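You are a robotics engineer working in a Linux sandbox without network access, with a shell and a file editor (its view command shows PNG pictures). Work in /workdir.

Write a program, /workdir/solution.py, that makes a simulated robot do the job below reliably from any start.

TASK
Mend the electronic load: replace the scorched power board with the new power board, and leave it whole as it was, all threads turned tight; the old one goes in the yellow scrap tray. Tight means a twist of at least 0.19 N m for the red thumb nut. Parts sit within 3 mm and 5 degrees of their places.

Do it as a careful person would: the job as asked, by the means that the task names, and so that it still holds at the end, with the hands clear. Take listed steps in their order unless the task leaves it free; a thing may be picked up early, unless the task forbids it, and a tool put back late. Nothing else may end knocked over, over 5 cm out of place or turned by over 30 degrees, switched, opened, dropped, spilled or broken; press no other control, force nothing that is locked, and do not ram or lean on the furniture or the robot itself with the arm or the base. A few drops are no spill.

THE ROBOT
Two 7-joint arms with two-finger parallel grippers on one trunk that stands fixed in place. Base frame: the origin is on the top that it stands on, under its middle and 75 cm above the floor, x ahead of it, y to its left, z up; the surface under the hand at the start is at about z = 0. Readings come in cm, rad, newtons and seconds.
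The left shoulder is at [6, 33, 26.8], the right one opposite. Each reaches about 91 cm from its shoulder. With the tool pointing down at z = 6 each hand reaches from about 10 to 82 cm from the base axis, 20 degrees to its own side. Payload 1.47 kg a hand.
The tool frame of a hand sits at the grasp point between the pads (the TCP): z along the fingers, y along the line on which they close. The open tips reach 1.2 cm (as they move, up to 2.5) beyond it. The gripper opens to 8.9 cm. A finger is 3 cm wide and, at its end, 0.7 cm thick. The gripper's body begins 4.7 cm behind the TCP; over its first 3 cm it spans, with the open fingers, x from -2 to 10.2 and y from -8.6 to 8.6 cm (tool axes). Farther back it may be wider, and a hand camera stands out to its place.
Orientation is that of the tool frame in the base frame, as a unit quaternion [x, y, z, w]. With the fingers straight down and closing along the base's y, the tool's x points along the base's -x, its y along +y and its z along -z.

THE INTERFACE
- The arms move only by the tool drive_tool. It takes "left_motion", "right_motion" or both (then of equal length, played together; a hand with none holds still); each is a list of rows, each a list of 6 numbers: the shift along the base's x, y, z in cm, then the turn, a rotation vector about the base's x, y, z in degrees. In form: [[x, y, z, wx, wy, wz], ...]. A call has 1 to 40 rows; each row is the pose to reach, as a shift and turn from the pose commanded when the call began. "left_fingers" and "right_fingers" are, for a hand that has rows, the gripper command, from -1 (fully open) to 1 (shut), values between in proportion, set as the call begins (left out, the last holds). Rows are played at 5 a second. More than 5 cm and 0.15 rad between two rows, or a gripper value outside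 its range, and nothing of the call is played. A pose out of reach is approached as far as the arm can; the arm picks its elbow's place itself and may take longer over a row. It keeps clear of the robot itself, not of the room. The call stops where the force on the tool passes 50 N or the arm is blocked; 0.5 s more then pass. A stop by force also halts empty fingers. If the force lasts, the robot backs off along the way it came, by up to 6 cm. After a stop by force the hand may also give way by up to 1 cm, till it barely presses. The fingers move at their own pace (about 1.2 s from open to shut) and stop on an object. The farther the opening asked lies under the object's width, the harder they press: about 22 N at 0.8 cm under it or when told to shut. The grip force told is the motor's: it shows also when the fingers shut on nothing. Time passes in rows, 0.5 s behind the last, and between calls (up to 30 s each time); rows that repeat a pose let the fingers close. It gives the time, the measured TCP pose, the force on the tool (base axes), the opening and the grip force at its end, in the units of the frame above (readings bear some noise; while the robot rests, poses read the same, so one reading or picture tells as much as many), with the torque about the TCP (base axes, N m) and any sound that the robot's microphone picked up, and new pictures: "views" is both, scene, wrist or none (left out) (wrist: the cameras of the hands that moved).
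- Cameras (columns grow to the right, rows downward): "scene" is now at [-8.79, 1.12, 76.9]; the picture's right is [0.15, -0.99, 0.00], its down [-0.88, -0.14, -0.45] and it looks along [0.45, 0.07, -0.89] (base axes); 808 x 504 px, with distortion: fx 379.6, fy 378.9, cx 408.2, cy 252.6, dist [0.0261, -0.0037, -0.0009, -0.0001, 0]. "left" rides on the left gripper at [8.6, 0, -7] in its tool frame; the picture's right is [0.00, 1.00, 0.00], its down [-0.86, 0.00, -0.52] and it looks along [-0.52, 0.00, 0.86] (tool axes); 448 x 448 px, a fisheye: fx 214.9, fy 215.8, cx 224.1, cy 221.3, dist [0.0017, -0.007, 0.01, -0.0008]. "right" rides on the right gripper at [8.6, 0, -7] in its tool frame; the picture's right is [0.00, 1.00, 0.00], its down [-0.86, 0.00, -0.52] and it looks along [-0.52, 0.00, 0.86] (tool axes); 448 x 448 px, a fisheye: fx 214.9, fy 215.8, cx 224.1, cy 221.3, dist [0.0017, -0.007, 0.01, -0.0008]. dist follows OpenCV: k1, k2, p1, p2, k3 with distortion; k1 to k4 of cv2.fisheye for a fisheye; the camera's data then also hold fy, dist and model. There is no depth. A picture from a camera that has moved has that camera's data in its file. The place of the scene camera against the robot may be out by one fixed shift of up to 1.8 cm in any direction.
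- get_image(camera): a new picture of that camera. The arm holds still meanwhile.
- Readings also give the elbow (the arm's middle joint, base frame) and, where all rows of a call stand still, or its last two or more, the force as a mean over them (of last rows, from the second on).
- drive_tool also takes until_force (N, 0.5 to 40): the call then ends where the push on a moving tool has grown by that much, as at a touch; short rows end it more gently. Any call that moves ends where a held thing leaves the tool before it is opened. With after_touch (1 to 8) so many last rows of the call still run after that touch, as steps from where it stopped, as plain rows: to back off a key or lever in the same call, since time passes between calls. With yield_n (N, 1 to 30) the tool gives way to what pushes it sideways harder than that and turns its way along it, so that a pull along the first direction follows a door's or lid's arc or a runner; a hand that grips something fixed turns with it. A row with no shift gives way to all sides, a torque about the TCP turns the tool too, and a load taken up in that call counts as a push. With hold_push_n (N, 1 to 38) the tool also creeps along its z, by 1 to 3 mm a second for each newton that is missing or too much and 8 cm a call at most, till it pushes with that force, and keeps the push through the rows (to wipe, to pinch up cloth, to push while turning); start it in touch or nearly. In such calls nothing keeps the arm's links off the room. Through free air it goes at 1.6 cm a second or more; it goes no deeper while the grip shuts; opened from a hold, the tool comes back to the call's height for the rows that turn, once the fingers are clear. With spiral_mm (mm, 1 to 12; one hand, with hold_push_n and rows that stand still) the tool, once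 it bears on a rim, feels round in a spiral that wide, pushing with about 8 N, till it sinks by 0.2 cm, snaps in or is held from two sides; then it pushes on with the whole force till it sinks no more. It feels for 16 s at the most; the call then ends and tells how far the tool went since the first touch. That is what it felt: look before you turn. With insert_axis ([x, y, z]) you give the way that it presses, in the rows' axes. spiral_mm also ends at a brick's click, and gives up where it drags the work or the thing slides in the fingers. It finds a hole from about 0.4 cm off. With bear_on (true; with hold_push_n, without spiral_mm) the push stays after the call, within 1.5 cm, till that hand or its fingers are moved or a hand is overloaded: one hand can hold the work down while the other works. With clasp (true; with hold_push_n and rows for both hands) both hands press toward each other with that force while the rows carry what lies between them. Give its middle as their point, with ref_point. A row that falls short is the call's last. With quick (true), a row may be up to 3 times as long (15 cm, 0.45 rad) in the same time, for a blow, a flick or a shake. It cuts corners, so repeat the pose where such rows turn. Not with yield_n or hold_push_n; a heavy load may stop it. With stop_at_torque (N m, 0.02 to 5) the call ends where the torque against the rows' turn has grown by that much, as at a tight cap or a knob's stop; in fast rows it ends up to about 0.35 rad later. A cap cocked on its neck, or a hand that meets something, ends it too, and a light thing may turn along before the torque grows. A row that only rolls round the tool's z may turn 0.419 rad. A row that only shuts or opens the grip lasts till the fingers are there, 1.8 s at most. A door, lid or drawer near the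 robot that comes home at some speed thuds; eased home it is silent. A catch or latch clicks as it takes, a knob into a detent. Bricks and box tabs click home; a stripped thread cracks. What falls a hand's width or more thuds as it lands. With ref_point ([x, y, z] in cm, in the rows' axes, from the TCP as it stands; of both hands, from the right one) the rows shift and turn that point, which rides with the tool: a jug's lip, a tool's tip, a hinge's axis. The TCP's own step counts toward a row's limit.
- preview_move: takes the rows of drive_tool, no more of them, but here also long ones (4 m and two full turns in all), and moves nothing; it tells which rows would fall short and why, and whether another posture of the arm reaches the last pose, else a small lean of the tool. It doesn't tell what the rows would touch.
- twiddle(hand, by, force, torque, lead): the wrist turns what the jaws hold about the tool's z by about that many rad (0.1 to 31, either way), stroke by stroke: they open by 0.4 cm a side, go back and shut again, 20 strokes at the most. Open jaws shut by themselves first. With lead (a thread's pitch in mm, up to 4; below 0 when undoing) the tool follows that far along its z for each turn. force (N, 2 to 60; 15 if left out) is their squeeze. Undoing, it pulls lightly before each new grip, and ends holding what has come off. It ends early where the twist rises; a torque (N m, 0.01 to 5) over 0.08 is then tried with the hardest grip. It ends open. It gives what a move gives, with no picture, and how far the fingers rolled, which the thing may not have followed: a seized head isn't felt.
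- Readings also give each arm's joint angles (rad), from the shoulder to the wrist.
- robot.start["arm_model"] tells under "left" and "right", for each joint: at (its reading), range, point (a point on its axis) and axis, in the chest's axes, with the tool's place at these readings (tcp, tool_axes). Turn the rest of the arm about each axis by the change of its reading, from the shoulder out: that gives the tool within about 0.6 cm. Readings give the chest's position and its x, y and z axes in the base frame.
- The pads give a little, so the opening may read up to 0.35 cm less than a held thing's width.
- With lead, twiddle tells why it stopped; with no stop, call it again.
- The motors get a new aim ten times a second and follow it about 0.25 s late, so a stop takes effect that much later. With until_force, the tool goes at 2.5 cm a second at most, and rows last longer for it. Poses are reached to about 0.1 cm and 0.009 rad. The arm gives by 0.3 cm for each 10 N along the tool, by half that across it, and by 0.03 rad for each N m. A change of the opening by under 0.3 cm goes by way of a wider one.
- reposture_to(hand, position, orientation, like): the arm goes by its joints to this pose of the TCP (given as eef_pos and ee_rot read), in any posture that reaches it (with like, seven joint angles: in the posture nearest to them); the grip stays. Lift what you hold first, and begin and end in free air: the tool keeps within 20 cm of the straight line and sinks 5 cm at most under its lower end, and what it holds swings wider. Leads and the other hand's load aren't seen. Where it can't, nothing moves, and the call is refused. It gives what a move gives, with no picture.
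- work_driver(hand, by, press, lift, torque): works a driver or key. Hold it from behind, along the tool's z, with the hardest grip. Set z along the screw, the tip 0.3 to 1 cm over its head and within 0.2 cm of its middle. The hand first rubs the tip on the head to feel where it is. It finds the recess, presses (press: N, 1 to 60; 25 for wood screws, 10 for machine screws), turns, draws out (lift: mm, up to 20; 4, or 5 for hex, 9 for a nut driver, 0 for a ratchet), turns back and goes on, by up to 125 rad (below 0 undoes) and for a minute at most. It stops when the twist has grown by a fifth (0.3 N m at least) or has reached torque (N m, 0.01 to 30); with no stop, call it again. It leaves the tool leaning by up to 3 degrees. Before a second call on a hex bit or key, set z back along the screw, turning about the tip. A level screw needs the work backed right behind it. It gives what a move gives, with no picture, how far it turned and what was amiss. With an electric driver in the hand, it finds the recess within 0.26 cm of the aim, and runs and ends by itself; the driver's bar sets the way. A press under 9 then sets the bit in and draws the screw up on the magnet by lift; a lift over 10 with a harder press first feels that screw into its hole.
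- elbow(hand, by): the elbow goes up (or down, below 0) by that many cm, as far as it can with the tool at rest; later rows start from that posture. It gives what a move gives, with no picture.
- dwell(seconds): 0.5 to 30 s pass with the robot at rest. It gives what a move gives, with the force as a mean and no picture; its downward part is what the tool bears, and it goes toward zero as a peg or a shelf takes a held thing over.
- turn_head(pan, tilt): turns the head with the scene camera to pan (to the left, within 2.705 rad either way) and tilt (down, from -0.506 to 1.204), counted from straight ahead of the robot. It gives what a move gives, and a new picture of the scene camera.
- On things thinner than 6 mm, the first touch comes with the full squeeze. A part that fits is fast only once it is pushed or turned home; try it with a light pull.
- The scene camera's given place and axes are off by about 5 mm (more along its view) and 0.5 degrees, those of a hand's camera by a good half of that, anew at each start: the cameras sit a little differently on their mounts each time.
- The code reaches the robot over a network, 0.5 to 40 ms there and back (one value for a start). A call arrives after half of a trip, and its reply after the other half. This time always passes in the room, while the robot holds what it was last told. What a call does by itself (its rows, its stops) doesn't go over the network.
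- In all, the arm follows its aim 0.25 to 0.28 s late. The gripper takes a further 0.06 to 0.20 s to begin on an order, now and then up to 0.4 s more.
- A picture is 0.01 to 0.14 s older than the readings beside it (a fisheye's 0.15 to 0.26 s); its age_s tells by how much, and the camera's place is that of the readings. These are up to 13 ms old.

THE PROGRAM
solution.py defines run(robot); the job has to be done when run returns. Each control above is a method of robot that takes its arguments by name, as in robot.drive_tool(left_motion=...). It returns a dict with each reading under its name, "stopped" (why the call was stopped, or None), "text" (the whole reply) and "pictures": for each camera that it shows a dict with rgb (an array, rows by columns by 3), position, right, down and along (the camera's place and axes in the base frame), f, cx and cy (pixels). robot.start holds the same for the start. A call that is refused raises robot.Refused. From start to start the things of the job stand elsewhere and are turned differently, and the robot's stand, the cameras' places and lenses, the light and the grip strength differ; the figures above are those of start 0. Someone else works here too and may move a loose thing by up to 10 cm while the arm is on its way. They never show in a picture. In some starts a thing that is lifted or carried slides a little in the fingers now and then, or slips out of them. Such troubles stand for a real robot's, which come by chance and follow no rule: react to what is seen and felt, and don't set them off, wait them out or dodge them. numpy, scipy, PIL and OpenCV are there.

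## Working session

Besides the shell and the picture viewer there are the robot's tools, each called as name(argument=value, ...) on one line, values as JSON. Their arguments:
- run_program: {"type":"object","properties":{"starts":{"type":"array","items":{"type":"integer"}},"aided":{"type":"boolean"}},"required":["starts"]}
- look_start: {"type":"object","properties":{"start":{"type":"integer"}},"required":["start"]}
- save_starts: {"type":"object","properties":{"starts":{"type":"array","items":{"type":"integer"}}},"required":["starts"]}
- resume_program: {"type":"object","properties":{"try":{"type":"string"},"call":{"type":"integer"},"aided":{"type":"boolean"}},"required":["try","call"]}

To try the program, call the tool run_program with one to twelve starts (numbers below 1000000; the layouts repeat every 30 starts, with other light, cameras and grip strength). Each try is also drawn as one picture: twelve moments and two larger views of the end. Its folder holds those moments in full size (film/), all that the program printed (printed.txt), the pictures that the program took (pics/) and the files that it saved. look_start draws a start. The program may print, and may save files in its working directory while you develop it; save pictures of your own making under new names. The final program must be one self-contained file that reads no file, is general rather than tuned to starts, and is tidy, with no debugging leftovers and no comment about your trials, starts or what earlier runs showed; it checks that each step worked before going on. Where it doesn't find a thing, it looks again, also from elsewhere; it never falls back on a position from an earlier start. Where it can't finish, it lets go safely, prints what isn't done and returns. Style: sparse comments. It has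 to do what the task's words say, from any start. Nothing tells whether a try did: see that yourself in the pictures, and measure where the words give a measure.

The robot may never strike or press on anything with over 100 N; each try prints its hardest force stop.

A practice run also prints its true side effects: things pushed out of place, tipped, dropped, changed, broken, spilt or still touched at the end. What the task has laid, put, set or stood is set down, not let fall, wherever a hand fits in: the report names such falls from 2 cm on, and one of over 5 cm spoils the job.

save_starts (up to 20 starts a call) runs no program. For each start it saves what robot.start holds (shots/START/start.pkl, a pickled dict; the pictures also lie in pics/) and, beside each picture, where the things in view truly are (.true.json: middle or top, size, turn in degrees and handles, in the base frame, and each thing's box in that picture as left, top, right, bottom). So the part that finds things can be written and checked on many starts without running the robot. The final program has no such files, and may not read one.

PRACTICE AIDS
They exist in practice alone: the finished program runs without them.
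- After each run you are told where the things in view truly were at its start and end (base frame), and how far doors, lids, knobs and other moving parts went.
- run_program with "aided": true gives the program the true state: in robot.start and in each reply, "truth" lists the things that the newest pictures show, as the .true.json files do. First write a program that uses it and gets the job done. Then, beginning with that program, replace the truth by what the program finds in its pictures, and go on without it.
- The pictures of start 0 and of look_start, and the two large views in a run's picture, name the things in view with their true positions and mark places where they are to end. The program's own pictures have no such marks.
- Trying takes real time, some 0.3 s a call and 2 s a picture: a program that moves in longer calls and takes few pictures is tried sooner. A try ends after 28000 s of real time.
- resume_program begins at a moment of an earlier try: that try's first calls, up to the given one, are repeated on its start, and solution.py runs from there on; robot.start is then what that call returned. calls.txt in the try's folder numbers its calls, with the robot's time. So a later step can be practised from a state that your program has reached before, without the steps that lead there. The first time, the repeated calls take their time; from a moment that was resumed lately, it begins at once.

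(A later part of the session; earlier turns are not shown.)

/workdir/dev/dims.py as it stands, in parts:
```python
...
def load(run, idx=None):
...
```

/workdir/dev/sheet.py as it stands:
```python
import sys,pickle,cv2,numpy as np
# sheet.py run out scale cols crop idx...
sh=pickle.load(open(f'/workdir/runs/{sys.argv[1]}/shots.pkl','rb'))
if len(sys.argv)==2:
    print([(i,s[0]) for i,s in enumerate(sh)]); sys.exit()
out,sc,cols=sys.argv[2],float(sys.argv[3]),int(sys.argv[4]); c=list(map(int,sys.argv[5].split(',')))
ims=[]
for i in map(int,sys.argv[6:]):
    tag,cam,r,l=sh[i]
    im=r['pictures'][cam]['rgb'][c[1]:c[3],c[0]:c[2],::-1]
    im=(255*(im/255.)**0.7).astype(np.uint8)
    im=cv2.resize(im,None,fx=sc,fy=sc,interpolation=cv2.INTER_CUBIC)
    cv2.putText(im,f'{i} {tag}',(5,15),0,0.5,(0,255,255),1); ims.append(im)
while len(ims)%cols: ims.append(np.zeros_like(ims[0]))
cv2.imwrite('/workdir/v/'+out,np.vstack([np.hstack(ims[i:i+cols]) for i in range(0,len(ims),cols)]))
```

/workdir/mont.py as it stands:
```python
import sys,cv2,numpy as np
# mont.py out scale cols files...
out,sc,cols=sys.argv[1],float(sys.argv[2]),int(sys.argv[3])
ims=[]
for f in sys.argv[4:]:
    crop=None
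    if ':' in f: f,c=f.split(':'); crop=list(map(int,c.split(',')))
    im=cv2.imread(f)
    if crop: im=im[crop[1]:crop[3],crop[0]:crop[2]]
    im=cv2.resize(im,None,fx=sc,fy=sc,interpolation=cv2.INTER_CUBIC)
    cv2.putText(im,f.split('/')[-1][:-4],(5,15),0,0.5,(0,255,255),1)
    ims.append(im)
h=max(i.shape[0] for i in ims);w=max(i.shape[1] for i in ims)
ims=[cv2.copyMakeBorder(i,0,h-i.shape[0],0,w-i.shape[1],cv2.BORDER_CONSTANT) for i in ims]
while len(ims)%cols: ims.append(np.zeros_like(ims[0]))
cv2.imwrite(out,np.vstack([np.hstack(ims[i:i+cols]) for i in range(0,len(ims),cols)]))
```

```bash
cd /workdir; cat dev/e4.py; python3 dev/sheet.py 007_start26 | head -120
```

```text
import time
np.set_printoptions(precision=3, suppress=True, linewidth=170)
def run(robot):
    x = X(robot); h = 'right'
    try: job(robot, x, h)
    finally: x.save()
def job(robot, x, h):
    K = Kin(robot.start, 'left')
    q = np.array([1.57, 0, -1.57, 0.6, 0, 2.3, 2.7])
    p, R, _, _ = K.fk(q)
    x.call('reposture_to', hand='left', position=list(p), orientation=list(Rot.from_matrix(R).as_quat()), like=list(q))
    T0 = [t for t in robot.start['truth'] if t['name'] == 'new power board'][0]
    def S(tag):
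        l = x.last
        print(tag, 't', l['clock'], 'p', l[h + '_eef_pos'], 'F', l.get(h + '_mean force', l[h + '_wrist_force']), 'T', l[h + '_ft_torque'], 'open', l[h + '_opening'], l[h + '_grip_force'], [(k, v) for k, v in l.items() if 'sound' in k or 'hear' in k])
    def look(tag, name):
        r = x.shot(tag, h); t = [t for t in r['truth'] if name in t['name']]
        print('    ', tag, [(a.get('centre'), a['yaw'], a.get('tilt')) for a in t]); return t
    def go(p, R, **k):
        x.move(p, R, h, **k)
        for _ in range(3):
            if np.linalg.norm(x.pos(h) - p) < 0.05: break
            x.move(p, R, h)
    def opening(w): return 1 - w / 4.44
    def roll(deg, dz=0, **k):
        n = int(math.ceil(abs(deg) / 22))
        rows = [[0, 0, dz * (i + 1) / n, 0, 0, deg * (i + 1) / n] for i in range(n)]
        return x.call('drive_tool', right_motion=rows, **k)
    def probe(dz, f, step=0.15):
        n = min(40, int(math.ceil(abs(dz) / step)))
        return x.call('drive_tool', right_motion=[[0, 0, dz * (i + 1) / n, 0, 0, 0] for i in range(n)], until_force=f)
    def over(p, yaw, z=16, grip=None):
        c = x.pos(h)
        if c[2] < z - 0.5: x.move([c[0], c[1], z], None, h)
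        x.move([p[0], p[1], z], down(yaw), h, grip=grip, hold=2)
    def unscrew(P):
        P = np.array(P, float)
        over(P, -120, 15, opening(4)); look('pre nut', 'nut')
        go(P, down(-120), step=1)
        for s in range(20):
            x.grip(1, h)
            roll(175, 0.06)
            r = probe(0.45, 4); S('stroke %d %s' % (s, bool(r['stopped'])))
            if not r['stopped']: break
            P[2] += 0.06
            x.grip(opening(3.6), h); roll(-175); go(P, down(-120))
        look('free', 'nut')
        x.move([P[0], P[1], 14], down(0), h, hold=2); look('held nut', 'nut')
    def setdown(p, yaw, z, name, w):
        over(p, yaw); x.move([p[0], p[1], z + 0.8], down(yaw), h, hold=2); look('carried ' + name, name)
        probe(-1.5, 3); S('set ' + name)
        x.grip(opening(w), h); x.move([p[0], p[1], z + 4], None, h, hold=2); look('laid ' + name, name)
    def pick(p, yaw, w, name, up):
        over(p, yaw, 16, opening(w))
        x.move([p[0], p[1], p[2] + 4], down(yaw), h, hold=2); look('pre ' + name, name)
        go(np.array(p, float), down(yaw), step=1); x.grip(1, h); S('grip ' + name); look('grip ' + name, name)
        x.move([p[0], p[1], up], None, h, step=0.5, hold=3, until_force=12); S('lift ' + name); look('lift ' + name, name)
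    def fit(p, yaw, name, w, above):
        over(p, yaw, 16); go(np.array([p[0], p[1], above]), down(yaw), hold=2); look('above ' + name, name)
        probe(p[2] - above - 0.4, 5, 0.2); S('fit ' + name); look('fit ' + name, name)
        x.grip(opening(w), h); x.move([p[0], p[1], 14], None, h, hold=2); look('fitted ' + name, name)
    for yaw in (0, -90, -180):
        over([37.4, 19], yaw, 16); look('cal', 'fan')
    x.move([30, -12, 30], down(0), h); x.shot('scene', 'scene')
    N = [[33, 7], [33, 2]]; SP = [[33, -2.5], [28, -2.5]]; FAN = [25.5, 22]; SINK = [26, 7]
    for k, y in enumerate((24.6, 13.4)):
        unscrew([37.4, y, 11.6]); setdown(N[k], 0, 3.2, 'nut', 4)
    pick([37.4, 19, 10.95], 0, 6.6, 'fan', 13.5); setdown(FAN, 0, 2.85, 'fan', 6.6)
    for k, y in enumerate((24.6, 13.4)):
        pick([37.4, y, 9.1], -90, 3.5, 'spacer', 13.5); setdown(SP[k], 0, 3.4, 'spacer', 3.5)
    pick([37.4, 19, 8.1], 0, 7.6, 'sink', 13); setdown(SINK, 0, 2.9, 'sink', 7.6)
    for yaw in (-180, -90, 0):
        over([36, 19], yaw, 13); look('bare', 'scorched')
    pick([33.5, 19, 7.75], 0, 4, 'scorched', 11); setdown([40.5, 4], 0, 3.5, 'scorched', 4)
    for yaw in (-180, -90, 0):
        over([36, 19], yaw, 13); look('empty', 'load')
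    a = T0['yaw'] - 90
    c = np.array(T0['centre'][:2]) + 2.5 * np.array([math.cos(math.radians(a)), math.sin(math.radians(a))])
    yaw = (a + 180 + 290) % 360 - 290
    for yy in (0, yaw / 2): over(c, yy, 14); look('new', 'new')
    pick([*c, 3.15], yaw, 4, 'new', 6); over([26, 19], yaw / 2); fit([33.5, 19, 7.75], 0, 'new', 4, 9)
    pick([*SINK, 2.9], 0, 7.6, 'sink', 6); fit([37.4, 19, 8.1], 0, 'sink', 7.6, 12.6)
    for k, y in enumerate((24.6, 13.4)):
        pick([*SP[k], 3.4], 0, 3.5, 'spacer', 6); fit([37.4, y, 9.1], -90, 'spacer', 3.5, 13.1)
    pick([*FAN, 2.85], 0, 6.6, 'fan', 6); fit([37.4, 19, 10.95], 0, 'fan', 6.6, 12.6)
    for k, y in enumerate((24.6, 13.4)):
        pick([*N[k], 3.2], 0, 4, 'nut', 6)
        P = np.array([37.4, y, 13.0])
        over(P, 55); go(P, down(55), hold=2); look('above nut', 'nut')
        probe(-1.2, 4); S('touch'); look('touch nut', 'nut')
        for s in range(20):
            r = roll(-175, -0.08, stop_at_torque=0.15); S('in %d %s' % (s, r['stopped']))
            if s < 3 or r['stopped']: look('in', 'nut')
            if r['stopped']: break
            z = x.pos(h)[2]
            if s < 3:
                r = probe(0.45, 3); print('pull', r['stopped'])
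            x.grip(opening(3.6), h); roll(175); go(np.array([37.4, y, z]), down(55)); x.grip(1, h)
        for i in range(8):
            x.call('drive_tool', right_motion=[[0, 0, 0, 0, 0, -2]] * 3); S('tighten')
            if abs(x.last['right_ft_torque'][2]) > 0.28: break
        look('tight', 'nut')
        x.grip(opening(4), h); x.move([37.4, y, 16], None, h)
    look('end', 'load')
[(0, 'cal'), (1, 'cal'), (2, 'cal'), (3, 'scene'), (4, 'pre nut'), (5, 'free'), (6, 'held nut'), (7, 'carried nut'), (8, 'laid nut'), (9, 'pre nut'), (10, 'free'), (11, 'held nut'), (12, 'carried nut'), (13, 'laid nut'), (14, 'pre fan'), (15, 'grip fan'), (16, 'lift fan'), (17, 'carried fan'), (18, 'laid fan'), (19, 'pre spacer'), (20, 'grip spacer'), (21, 'lift spacer'), (22, 'carried spacer'), (23, 'laid spacer'), (24, 'pre spacer'), (25, 'grip spacer'), (26, 'lift spacer'), (27, 'carried spacer'), (28, 'laid spacer'), (29, 'pre sink'), (30, 'grip sink'), (31, 'lift sink'), (32, 'carried sink'), (33, 'laid sink'), (34, 'bare'), (35, 'bare'), (36, 'bare'), (37, 'pre scorched'), (38, 'grip scorched'), (39, 'lift scorched'), (40, 'carried scorched'), (41, 'laid scorched'), (42, 'empty'), (43, 'empty'), (44, 'empty'), (45, 'new'), (46, 'new'), (47, 'pre new'), (48, 'grip new'), (49, 'lift new'), (50, 'above new'), (51, 'fit new'), (52, 'fitted new'), (53, 'pre sink'), (54, 'grip sink'), (55, 'lift sink'), (56, 'above sink'), (57, 'fit sink'), (58, 'fitted sink'), (59, 'pre spacer'), (60, 'grip spacer'), (61, 'lift spacer'), (62, 'above spacer'), (63, 'fit spacer'), (64, 'fitted spacer'), (65, 'pre spacer'), (66, 'grip spacer'), (67, 'lift spacer'), (68, 'above spacer'), (69, 'fit spacer'), (70, 'fitted spacer'), (71, 'pre fan'), (72, 'grip fan'), (73, 'lift fan'), (74, 'above fan'), (75, 'fit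 fan'), (76, 'fitted fan'), (77, 'pre nut'), (78, 'grip nut'), (79, 'lift nut'), (80, 'above nut'), (81, 'touch nut'), (82, 'in'), (83, 'in'), (84, 'in'), (85, 'in'), (86, 'tight'), (87, 'pre nut'), (88, 'grip nut'), (89, 'lift nut'), (90, 'above nut'), (91, 'touch nut'), (92, 'in'), (93, 'in'), (94, 'in'), (95, 'in'), (96, 'tight'), (97, 'end')]
```

```bash
cd /workdir; python3 dev/sheet.py 007_start26 a.png 1.1 4 0,0,448,448 0 1 2 4 6 8 14 16 19 21 29 31; python3 dev/sheet.py 007_start26 b.png 1.1 4 0,0,448,448 34 37 39 41 44 47 50 52 56 62 74 80; python3 -c "
import pickle
d,cal=pickle.load(open('dev/dims.pkl','rb')); print({k:round(float(v),3) for k,v in d.items()}, cal)"
```

```text
{'bx': 5.411, 'by': 7.969, 'bz': 4.511, 'fox': 4.285, 'foy': 2.857, 'fix': 3.993, 'fiy': 2.633, 'fz': 4.936, 'sr': 0.386, 'sz': 9.156, 'px': 2.515, 'py': 6.824, 'pz': 0.171, 'hx': 2.48, 'hz': 1.768, 'hub': 0.846, 'hubz': 1.771, 'fring': 2.292, 'fhole': 0.37, 'nr': 1.246, 'nz0': 0.847, 'nh': 0.373, 'nb': 0.751, 'kx': 2.322, 'ky': 6.813, 'kz': 0.449, 'kf': 3.1, 'khole': 0.415, 'cr': 0.912, 'ch': 0.38, 'qz': 0.07, 'c0': -3.323, 'c1': -2.025, 'cy': 1.295, 'cz': 1.828, 'm0': 0.389, 'm1': 2.454, 'my0': 0.297, 'my1': 1.9, 'mz': 0.562, 'qx': 3.805, 'qy': 2.515} {'007_start26': array([-0.18531382, -0.1139318 ,  0.20826409, -0.00151907, -0.00198439,
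       -0.00047257]), '005_start0': array([ 0.21500418,  0.08947444,  0.2423205 , -0.0106081 , -0.01063459,
        0.00093336])}
```

View /workdir/v/a.png

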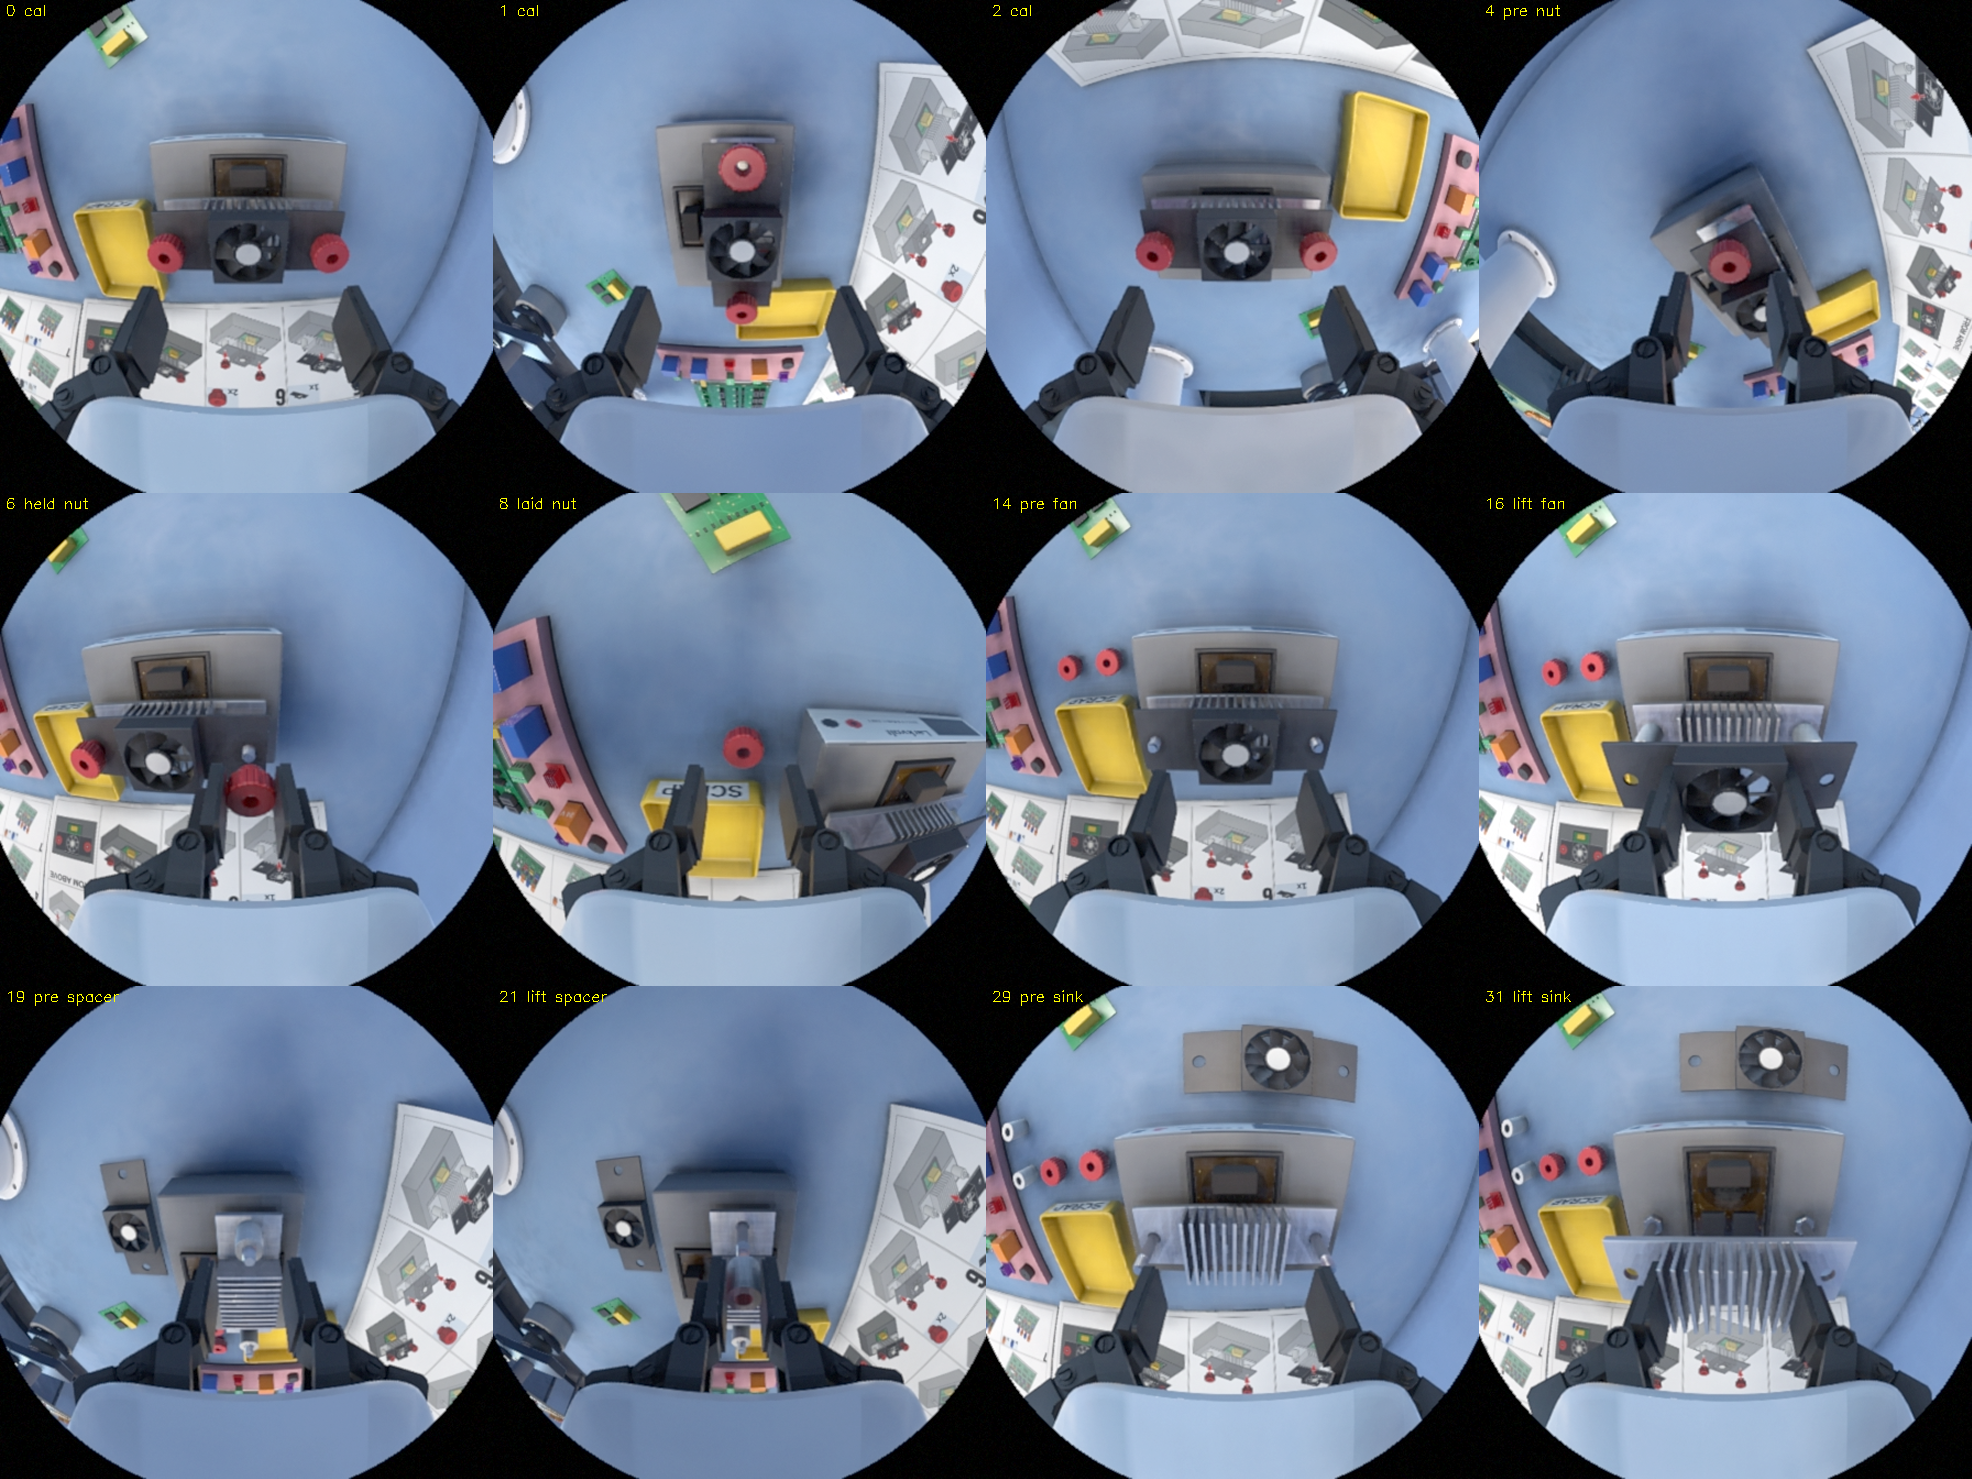

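View /workdir/v/b.png

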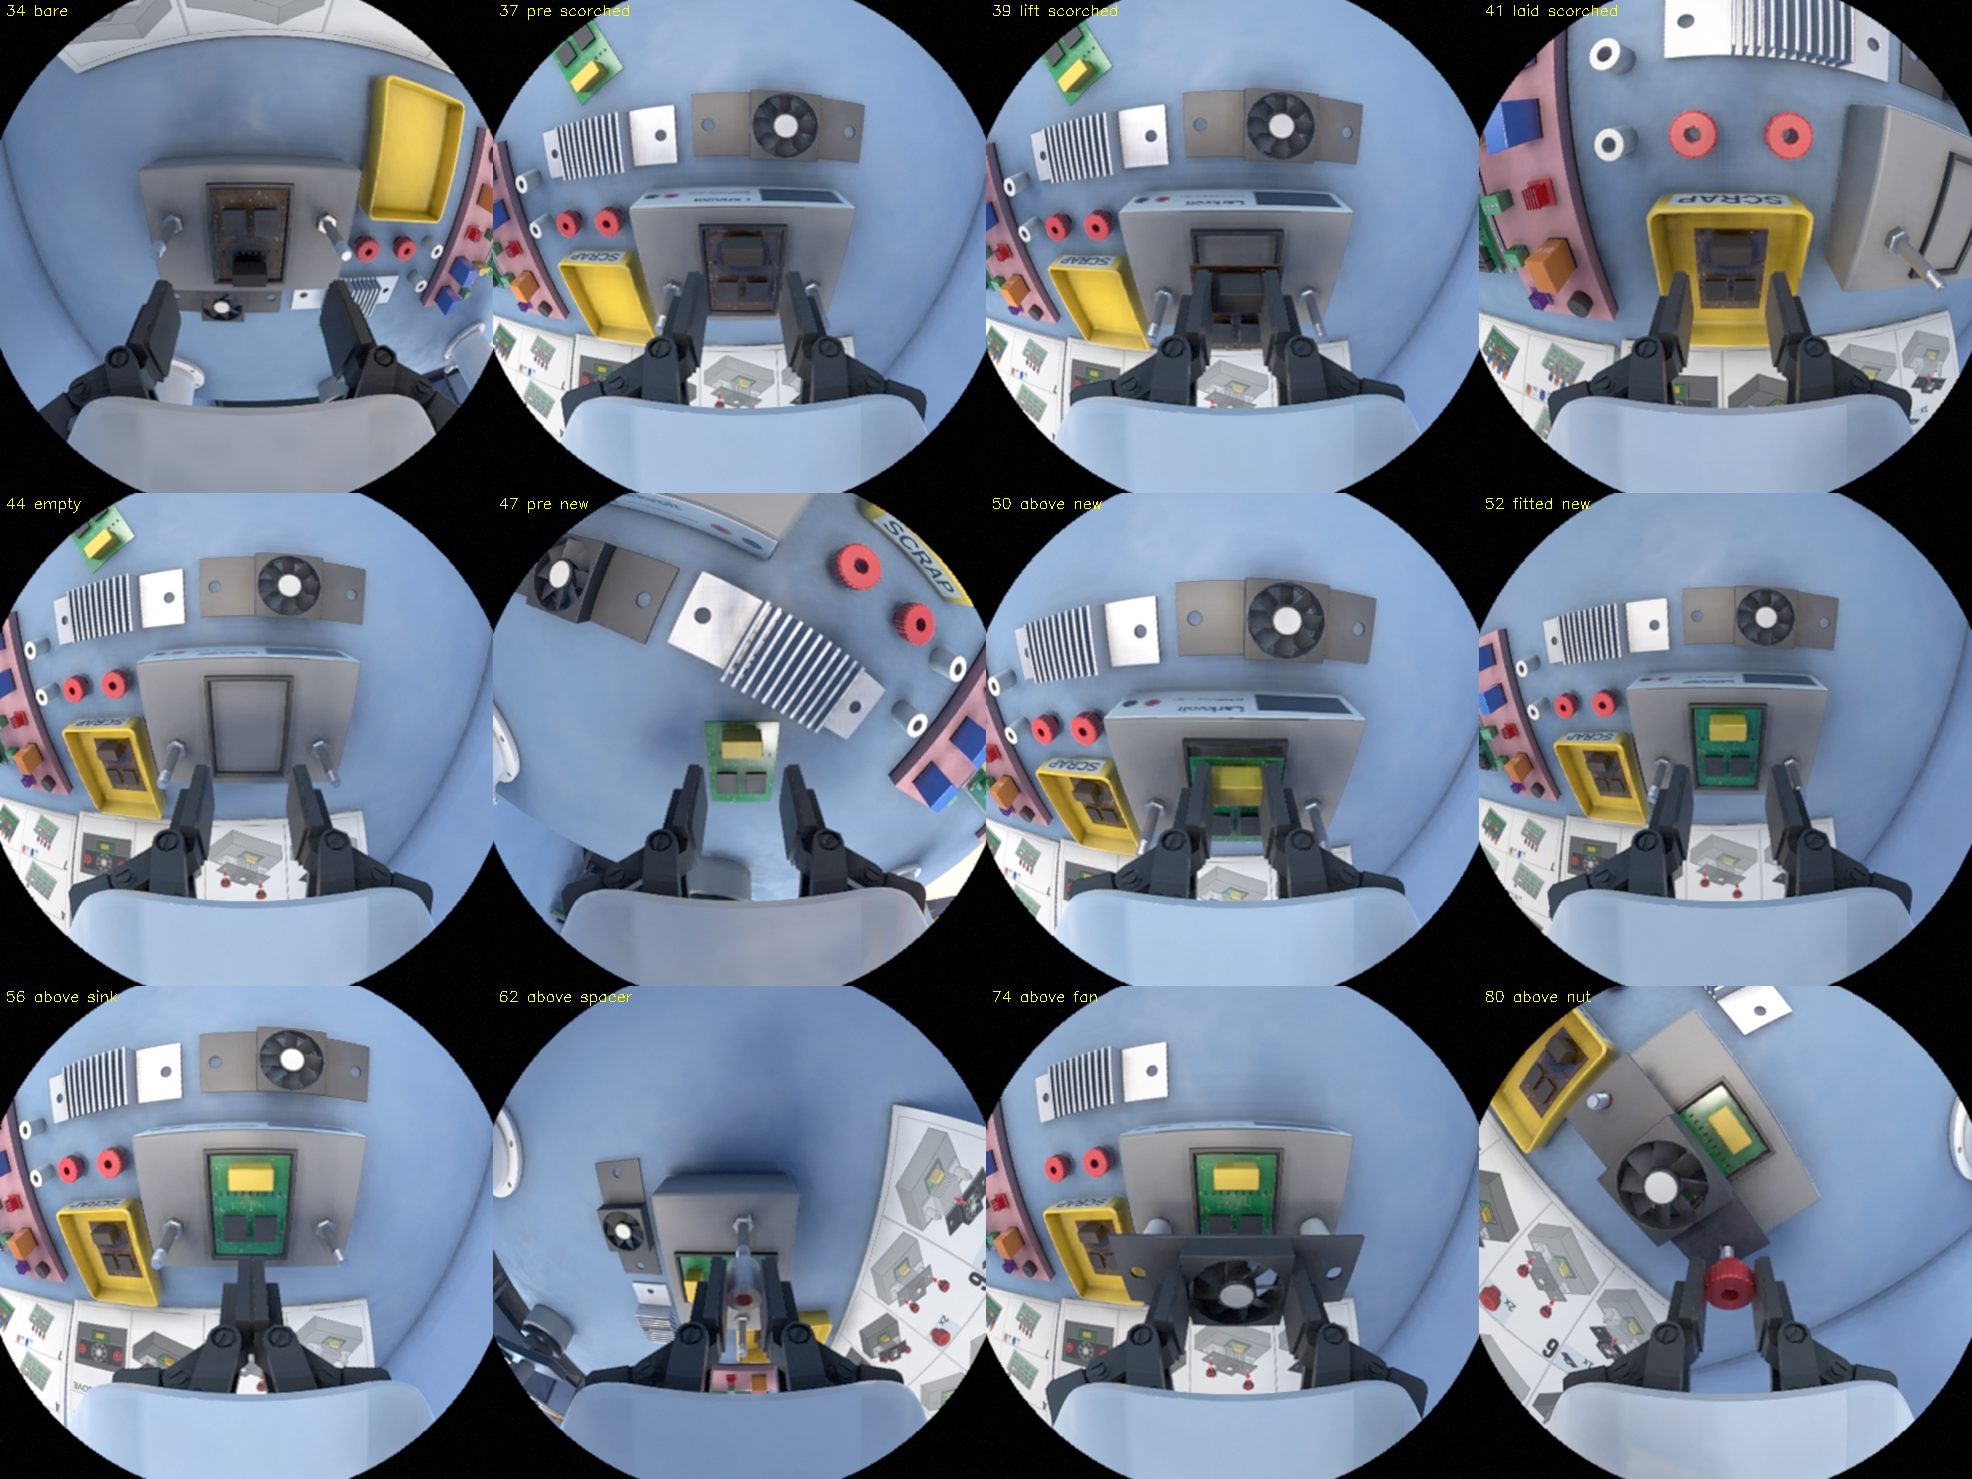

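View /workdir/start0/pics/000_scene.png

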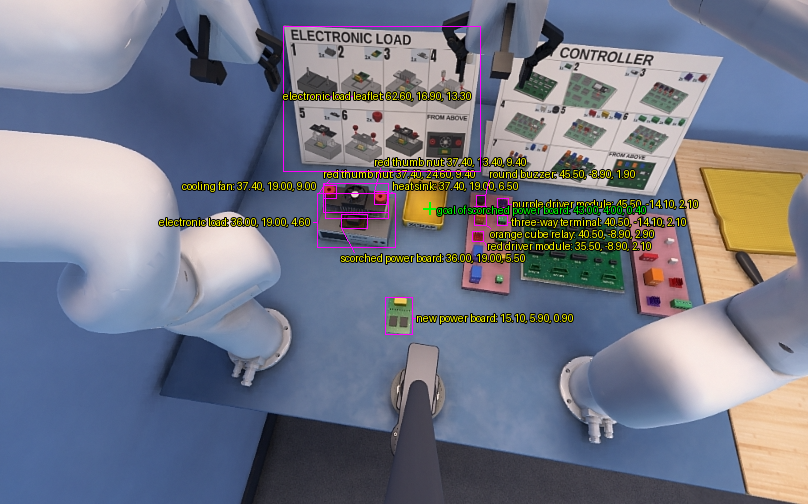

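```bash
cd /workdir; cat list_starts.py; python3 - <<'E'
import json,glob,pickle,numpy as np
for s in range(30):
    T=json.load(open(f'shots/{s}/pics/000_scene.true.json')) if glob.glob(f'shots/{s}/pics/000_scene.true.json') else None
    if T is None: print(glob.glob(f'shots/{s}/*/*')); break
    if s==0: print(json.dumps(T)[:2500])
    st=pickle.load(open(f'shots/{s}/start.pkl','rb'))
    things=T if isinstance(T,list) else T.get('things',T)
    def g(n):
        for t in things:
            if n==t['name']: return t
    o=[]
    for n in ('electronic load','electronic load leaflet','new power board','yellow scrap tray'):
        t=g(n)
        o.append((n[-7:], None if t is None else (np.round(t.get('centre',t.get('top')),1).tolist()[:2], round(t['yaw']))))
    print(s,o, st['right_eef_pos'], st['right_joint angles'][6], st['left_eef_pos'])
E
```

```text
import json,pickle,glob
for s in range(30):
    T={}
    for c in ['scene','left','right']:
        for t in json.load(open(f'shots/{s}/pics/000_{c}.true.json'))['things']:
            T[t['name']]=t
    st=pickle.load(open(f'shots/{s}/start.pkl','rb'))
    g=lambda n:(T[n].get('centre',T[n].get('top'))[:2],T[n]['yaw']) if n in T else None
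    print(s,'old',g('scorched power board'),'new',g('new power board'),'tray',g('scrap'),'leaf',g('electronic load leaflet'),'relay',g('orange cube relay')[0] if g('orange cube relay') else None, 'j7',st['left_joint angles'][6],st['right_joint angles'][6])
{"time_s": 0.0, "things": [{"name": "new power board", "centre": [15.1, 5.9, 0.9], "size": [5.0, 7.6, 1.9], "yaw": 93.0, "tilt": 0, "foot_top_z": [0.0, 1.9], "box": [385, 297, 412, 334]}, {"name": "heat sink", "centre": [37.4, 19.0, 6.5], "size": [13.6, 4.6, 2.6], "yaw": -90.0, "tilt": 0, "foot_top_z": [5.2, 7.8], "box": [325, 193, 388, 218]}, {"name": "cooling fan", "centre": [37.4, 19.0, 9.0], "size": [13.6, 5.0, 1.8], "yaw": -90.0, "tilt": 0, "foot_top_z": [8.1, 9.9], "box": [323, 183, 388, 212]}, {"name": "white spacer", "centre": [37.4, 24.6, 6.9], "size": [1.8, 1.8, 2.4], "yaw": -90.0, "tilt": 0, "foot_top_z": [5.7, 8.1]}, {"name": "white spacer", "centre": [37.4, 13.4, 6.9], "size": [1.8, 1.8, 2.4], "yaw": -90.0, "tilt": 0, "foot_top_z": [5.7, 8.1]}, {"name": "red thumb nut", "centre": [37.4, 24.6, 9.4], "size": [2.6, 2.6, 2.0], "yaw": -90.0, "tilt": 0, "foot_top_z": [8.4, 10.4], "box": [323, 185, 336, 198]}, {"name": "red thumb nut", "centre": [37.4, 13.4, 9.4], "size": [2.6, 2.6, 2.0], "yaw": -90.0, "tilt": 0, "foot_top_z": [8.4, 10.4], "box": [374, 191, 387, 204]}, {"name": "scorched power board", "centre": [36.0, 19.0, 5.5], "size": [5.0, 7.6, 1.9], "yaw": -90.0, "tilt": 0, "foot_top_z": [4.6, 6.5], "box": [341, 214, 367, 228]}, {"name": "scrap", "top": [43.0, 4.0, 0.4], "size": [8.9, 11.9], "yaw": -90.0}, {"name": "orange cube relay", "centre": [40.5, -8.9, 2.9], "size": [2.1, 2.7, 4.0], "yaw": -90.0, "tilt": 0, "foot_top_z": [0.9, 4.9], "box": [474, 206, 486, 225]}, {"name": "round buzzer", "centre": [45.5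, -8.9, 1.9], "size": [2.2, 2.2, 2.0], "yaw": -90.0, "tilt": 0, "foot_top_z": [0.9, 2.9], "box": [476, 195, 485, 206]}, {"name": "purple driver module", "centre": [45.5, -14.1, 2.1], "size": [2.4, 2.0, 2.3], "yaw": -90.0, "tilt": 0, "foot_top_z": [0.9, 3.2], "box": [497, 198, 508, 207]}, {"name": "electronic load", "centre": [36.0, 19.0, 4.6], "size": [16.0, 11.0, 9.2], "yaw": -90.0, "tilt": 0, "foot_top_z": [0.0, 9.2], "box": [317, 193, 395, 247]}, {"name": "three-way terminal", "centre": [40.5, -14.1, 2.1], "size": [2.0, 1.4, 2.3], "yaw": -90.0, "tilt": 0, "foot_top_z": [0.9, 3.2], "box": [497, 215, 507, 225]}, {"name": "electronic load leaflet", "centre": [62.6, 16.9, 13.3], "size": [42.0, 19.3, 26.5], "yaw": -85.0, "tilt": 0, "foot_top_z": [0.0, 26.5], "box": [283, 26, 480, 171]}, {"name": "red driver module", "centre": [35.5, -8.9, 2.1], "size": [2.4, 2.0, 2.3], "yaw": -90.0, "tilt": 0, "foot_top_z": [0.9, 3.2], "box": [472, 231, 483, 24
0 [('ic load', ([36.0, 19.0], -90)), ('leaflet', ([62.6, 16.9], -85)), ('r board', ([15.1, 5.9], 93)), ('ap tray', None)] [46.03, -4.76, 35.85] -2.522 [44.08, 37.0, 31.36]
1 [('ic load', ([36.0, 19.0], -90)), ('leaflet', ([63.6, 15.1], -84)), ('r board', ([20.8, 24.5], 56)), ('ap tray', ([43.0, 4.0], -90))] [46.12, 3.82, 34.38] -2.381 [42.83, 40.41, 29.58]
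2 [('ic load', ([36.0, 19.0], -90)), ('leaflet', None), ('r board', ([20.6, 12.1], 164)), ('ap tray', ([43.0, 4.0], -90))] [46.09, 3.84, 25.9] -2.41 [36.75, 34.8, 32.57]
3 [('ic load', ([36.0, 19.0], -90)), ('leaflet', None), ('r board', ([30.1, 0.7], 139)), ('ap tray', None)] [38.94, 4.04, 30.66] -2.293 [34.09, 41.11, 34.25]
4 [('ic load', ([36.0, 19.0], -90)), ('leaflet', ([60.3, 18.3], -105)), ('r board', ([23.9, 27.0], -78)), ('ap tray', ([36.2, 0.0], 95))] [46.19, 3.16, 30.37] -2.389 [33.45, 39.94, 36.66]
5 [('ic load', ([36.0, 19.0], -90)), ('leaflet', None), ('r board', ([19.3, 23.8], 121)), ('ap tray', ([43.0, 4.0], -90))] [46.27, 0.15, 33.32] -2.431 [36.22, 39.94, 31.21]
6 [('ic load', None), ('leaflet', ([61.4, 15.5], -88)), ('r board', ([16.3, 8.9], -55)), ('ap tray', ([43.0, 4.0], -90))] [46.29, -0.22, 28.15] -2.44 [34.78, 40.52, 36.66]
7 [('ic load', None), ('leaflet', None), ('r board', ([18.3, 29.5], 71)), ('ap tray', None)] [46.28, 0.3, 33.58] -2.431 [38.98, 50.87, 34.19]
8 [('ic load', ([36.0, 19.0], -90)), ('leaflet', None), ('r board', ([22.1, 29.4], -75)), ('ap tray', ([38.2, 1.5], 176))] [38.91, 4.49, 30.69] -2.286 [36.46, 39.03, 36.66]
9 [('ic load', ([36.0, 19.0], -90)), ('leaflet', None), ('r board', ([25.1, 5.0], 69)), ('ap tray', ([43.0, 4.0], -90))] [49.62, -2.8, 33.19] -2.478 [37.55, 37.84, 29.56]
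10 [('ic load', None), ('leaflet', ([61.8, 20.4], -90)), ('r board', ([25.2, 3.0], 129)), ('ap tray', ([43.0, 4.0], -90))] [46.26, 1.0, 33.98] -2.416 [36.26, 34.37, 36.67]
11 [('ic load', ([36.0, 19.0], -90)), ('leaflet', None), ('r board', ([17.8, 20.8], -137)), ('ap tray', ([43.0, 4.0], -90))] [38.98, 3.74, 27.51] -2.297 [35.92, 39.52, 32.83]
12 [('ic load', None), ('leaflet', ([63.1, 20.3], -84)), ('r board', ([8.3, 16.9], 174)), ('ap tray', ([43.0, 4.0], -90))] [46.18, 2.97, 26.78] -2.388 [36.49, 39.0, 32.99]
13 [('ic load', ([36.0, 19.0], -90)), ('leaflet', ([66.2, 24.7], -91)), ('r board', ([16.2, 7.5], -10)), ('ap tray', ([43.0, 4.0], -90))] [46.28, 1.16, 33.75] -2.417 [40.89, 37.15, 31.86]
14 [('ic load', None), ('leaflet', None), ('r board', ([33.9, 3.8], -106)), ('ap tray', None)] [46.1, -3.98, 34.57] -2.508 [35.62, 39.79, 33.43]
15 [('ic load', None), ('leaflet', None), ('r board', ([9.0, 17.2], 150)), ('ap tray', None)] [38.96, 3.99, 28.46] -2.295 [43.64, 47.94, 36.55]
16 [('ic load', None), ('leaflet', None), ('r board', ([22.4, 12.9], 106)), ('ap tray', ([37.1, 5.8], 100))] [38.7, 6.06, 33.06] -2.26 [33.59, 45.97, 36.64]
17 [('ic load', ([26.0, 19.0], -90)), ('leaflet', ([57.8, 16.2], -91)), ('r board', ([3.3, 17.0], -131)), ('ap tray', ([33.0, 4.0], -90))] [38.46, 7.43, 30.28] -2.239 [34.22, 41.0, 36.65]
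18 [('ic load', ([36.0, 19.0], -90)), ('leaflet', None), ('r board', ([8.4, 10.4], -85)), ('ap tray', ([43.0, 4.0], -90))] [38.98, 3.7, 28.16] -2.299 [36.23, 33.78, 36.65]
19 [('ic load', None), ('leaflet', None), ('r board', ([22.3, 9.0], -144)), ('ap tray', ([43.0, 4.0], -90))] [46.27, -0.12, 34.81] -2.436 [39.64, 39.05, 35.98]
20 [('ic load', None), ('leaflet', ([61.3, 21.2], -94)), ('r board', ([17.3, 9.2], -81)), ('ap tray', ([38.0, 9.0], -90))] [46.23, 1.49, 34.49] -2.417 [35.4, 43.03, 36.68]
21 [('ic load', None), ('leaflet', None), ('r board', ([17.8, 20.9], 16)), ('ap tray', ([43.0, 4.0], -90))] [46.26, -1.85, 26.4] -2.452 [38.44, 37.07, 29.28]
22 [('ic load', None), ('leaflet', ([60.7, 17.9], -92)), ('r board', ([18.0, 9.3], -14)), ('ap tray', ([38.0, 4.0], -90))] [46.26, 2.02, 32.21] -2.403 [34.45, 40.79, 36.67]
23 [('ic load', ([26.0, 19.0], -90)), ('leaflet', ([45.3, 17.3], -94)), ('r board', ([3.6, 12.1], 6)), ('ap tray', ([24.0, 3.0], -94))] [46.26, 1.56, 27.57] -2.405 [26.16, 38.15, 33.33]
24 [('ic load', None), ('leaflet', None), ('r board', ([21.7, 12.7], -176)), ('ap tray', ([43.0, 4.0], -90))] [46.26, -1.35, 31.76] -2.454 [34.72, 40.58, 31.52]
25 [('ic load', ([36.0, 19.0], -90)), ('leaflet', None), ('r board', ([22.3, 4.2], -81)), ('ap tray', ([43.0, 4.0], -90))] [46.25, -1.59, 34.87] -2.464 [34.25, 31.1, 35.67]
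26 [('ic load', None), ('leaflet', ([61.3, 13.9], -88)), ('r board', ([17.9, 5.6], 119)), ('ap tray', ([43.0, 4.0], -90))] [49.56, -5.55, 27.48] -2.529 [35.28, 29.96, 33.12]
27 [('ic load', ([36.0, 19.0], -90)), ('leaflet', ([53.5, 19.1], -90)), ('r board', ([33.8, 1.6], -94)), ('ap tray', None)] [46.23, 2.05, 29.62] -2.402 [34.65, 30.67, 33.97]
28 [('ic load', ([26.0, 19.0], -90)), ('leaflet', ([53.2, 15.1], -98)), ('r board', ([1.1, 12.2], 51)), ('ap tray', ([33.0, 4.0], -90))] [45.86, 6.13, 26.13] -2.293 [35.05, 40.28, 36.65]
29 [('ic load', None), ('leaflet', None), ('r board', ([23.0, 13.6], 119)), ('ap tray', ([43.0, 4.0], -90))] [46.28, -0.43, 29.39] -2.438 [38.02, 35.6, 34.68]
```

```bash
cd /workdir; python3 list_starts.py | cut -c1-200; python3 mont.py v/a.png 1.6 3 shots/23/pics/000_scene.png:200,0,620,400 shots/27/pics/000_scene.png:200,0,620,400 shots/7/pics/000_scene.png:200,0,620,400 shots/15/pics/000_scene.png:200,0,620,400 shots/16/pics/000_scene.png:200,0,620,400 shots/3/pics/000_scene.png:200,0,620,400
```

```text
0 old ([36.0, 19.0], -90.0) new ([15.1, 5.9], 93.0) tray ([43.0, 4.0], -90.0) leaf ([62.6, 16.9], -85.0) relay [40.5, -8.9] j7 2.843 -2.522
1 old ([36.0, 19.0], -90.0) new ([20.8, 24.5], 56.0) tray ([43.0, 4.0], -90.0) leaf ([63.6, 15.1], -84.0) relay [40.5, -8.9] j7 2.744 -2.381
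2 old ([36.0, 19.0], -90.0) new ([20.6, 12.1], 164.0) tray ([43.0, 4.0], -90.0) leaf None relay [40.5, -8.9] j7 2.649 -2.41
3 old ([36.0, 19.0], -90.0) new ([30.1, 0.7], 139.0) tray ([22.9, 16.3], -169.0) leaf None relay [40.5, -8.9] j7 2.672 -2.293
4 old ([36.0, 19.0], -90.0) new ([23.9, 27.0], -78.0) tray ([36.2, 0.0], 95.0) leaf ([60.3, 18.3], -105.0) relay [40.5, -8.9] j7 2.566 -2.389
5 old ([36.0, 19.0], -90.0) new ([19.3, 23.8], 121.0) tray ([43.0, 4.0], -90.0) leaf None relay [40.5, -8.9] j7 2.615 -2.431
6 old ([36.0, 19.0], -90.0) new ([16.3, 8.9], -55.0) tray ([43.0, 4.0], -90.0) leaf ([61.4, 15.5], -88.0) relay [40.5, -8.9] j7 2.618 -2.44
7 old ([31.0, 29.0], -90.0) new ([18.3, 29.5], 71.0) tray ([12.7, 11.0], -94.0) leaf None relay [35.5, 1.1] j7 2.567 -2.431
8 old ([36.0, 19.0], -90.0) new ([22.1, 29.4], -75.0) tray ([38.2, 1.5], 176.0) leaf None relay [40.5, -8.9] j7 2.583 -2.286
9 old ([36.0, 19.0], -90.0) new ([25.1, 5.0], 69.0) tray ([43.0, 4.0], -90.0) leaf None relay [40.5, -8.9] j7 2.681 -2.478
10 old ([36.0, 19.0], -90.0) new ([25.2, 3.0], 129.0) tray ([43.0, 4.0], -90.0) leaf ([61.8, 20.4], -90.0) relay [40.5, -8.9] j7 2.773 -2.416
11 old ([36.0, 19.0], -90.0) new ([17.8, 20.8], -137.0) tray ([43.0, 4.0], -90.0) leaf None relay [40.5, -8.9] j7 2.721 -2.297
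12 old ([36.0, 19.0], -90.0) new ([8.3, 16.9], 174.0) tray ([43.0, 4.0], -90.0) leaf ([63.1, 20.3], -84.0) relay [40.5, -8.9] j7 2.674 -2.388
13 old ([36.0, 19.0], -90.0) new ([16.2, 7.5], -10.0) tray ([43.0, 4.0], -90.0) leaf ([66.2, 24.7], -91.0) relay [40.5, -8.9] j7 2.705 -2.417
14 old ([36.0, 19.0], -90.0) new ([33.9, 3.8], -106.0) tray ([21.9, 14.3], 89.0) leaf None relay [40.5, -8.9] j7 2.634 -2.508
15 old ([31.0, 29.0], -90.0) new ([9.0, 17.2], 150.0) tray ([38.0, 14.0], -90.0) leaf None relay [35.5, 1.1] j7 2.697 -2.295
16 old ([36.0, 24.0], -90.0) new ([22.4, 12.9], 106.0) tray ([37.1, 5.8], 100.0) leaf None relay [40.5, -3.9] j7 2.498 -2.26
17 old ([26.0, 19.0], -90.0) new ([3.3, 17.0], -131.0) tray ([33.0, 4.0], -90.0) leaf ([57.8, 16.2], -91.0) relay [30.5, -8.9] j7 2.574 -2.239
18 old ([36.0, 19.0], -90.0) new ([8.4, 10.4], -85.0) tray ([43.0, 4.0], -90.0) leaf None relay [40.5, -8.9] j7 2.681 -2.299
19 old ([36.0, 19.0], -90.0) new ([22.3, 9.0], -144.0) tray ([43.0, 4.0], -90.0) leaf None relay [40.5, -8.9] j7 2.717 -2.436
20 old ([31.0, 24.0], -90.0) new ([17.3, 9.2], -81.0) tray ([38.0, 9.0], -90.0) leaf ([61.3, 21.2], -94.0) relay [35.5, -3.9] j7 2.623 -2.417
21 old ([36.0, 19.0], -90.0) new ([17.8, 20.9], 16.0) tray ([43.0, 4.0], -90.0) leaf None relay [40.5, -8.9] j7 2.648 -2.452
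22 old ([31.0, 19.0], -90.0) new ([18.0, 9.3], -14.0) tray ([38.0, 4.0], -90.0) leaf ([60.7, 17.9], -92.0) relay [35.5, -8.9] j7 2.655 -2.403
23 old ([26.0, 19.0], -90.0) new ([3.6, 12.1], 6.0) tray ([24.0, 3.0], -94.0) leaf ([45.3, 17.3], -94.0) relay [30.5, -8.9] j7 2.398 -2.405
24 old ([36.0, 19.0], -90.0) new ([21.7, 12.7], -176.0) tray ([43.0, 4.0], -90.0) leaf None relay [40.5, -8.9] j7 2.433 -2.454
25 old ([36.0, 19.0], -90.0) new ([22.3, 4.2], -81.0) tray ([43.0, 4.0], -90.0) leaf None relay [40.5, -8.9] j7 2.691 -2.464
26 old ([36.0, 19.0], -90.0) new ([17.9, 5.6], 119.0) tray ([43.0, 4.0], -90.0) leaf ([61.3, 13.9], -88.0) relay [40.5, -8.9] j7 2.724 -2.529
27 old ([36.0, 19.0], -90.0) new ([33.8, 1.6], -94.0) tray ([22.0, 13.8], 164.0) leaf ([53.5, 19.1], -90.0) relay [40.5, -8.9] j7 2.745 -2.402
28 old ([26.0, 19.0], -90.0) new ([1.1, 12.2], 51.0) tray ([33.0, 4.0], -90.0) leaf ([53.2, 15.1], -98.0) relay [30.5, -8.9] j7 2.604 -2.293
29 old ([36.0, 19.0], -90.0) new ([23.0, 13.6], 119.0) tray ([43.0, 4.0], -90.0) leaf None relay [40.5, -8.9] j7 2.765 -2.438
```

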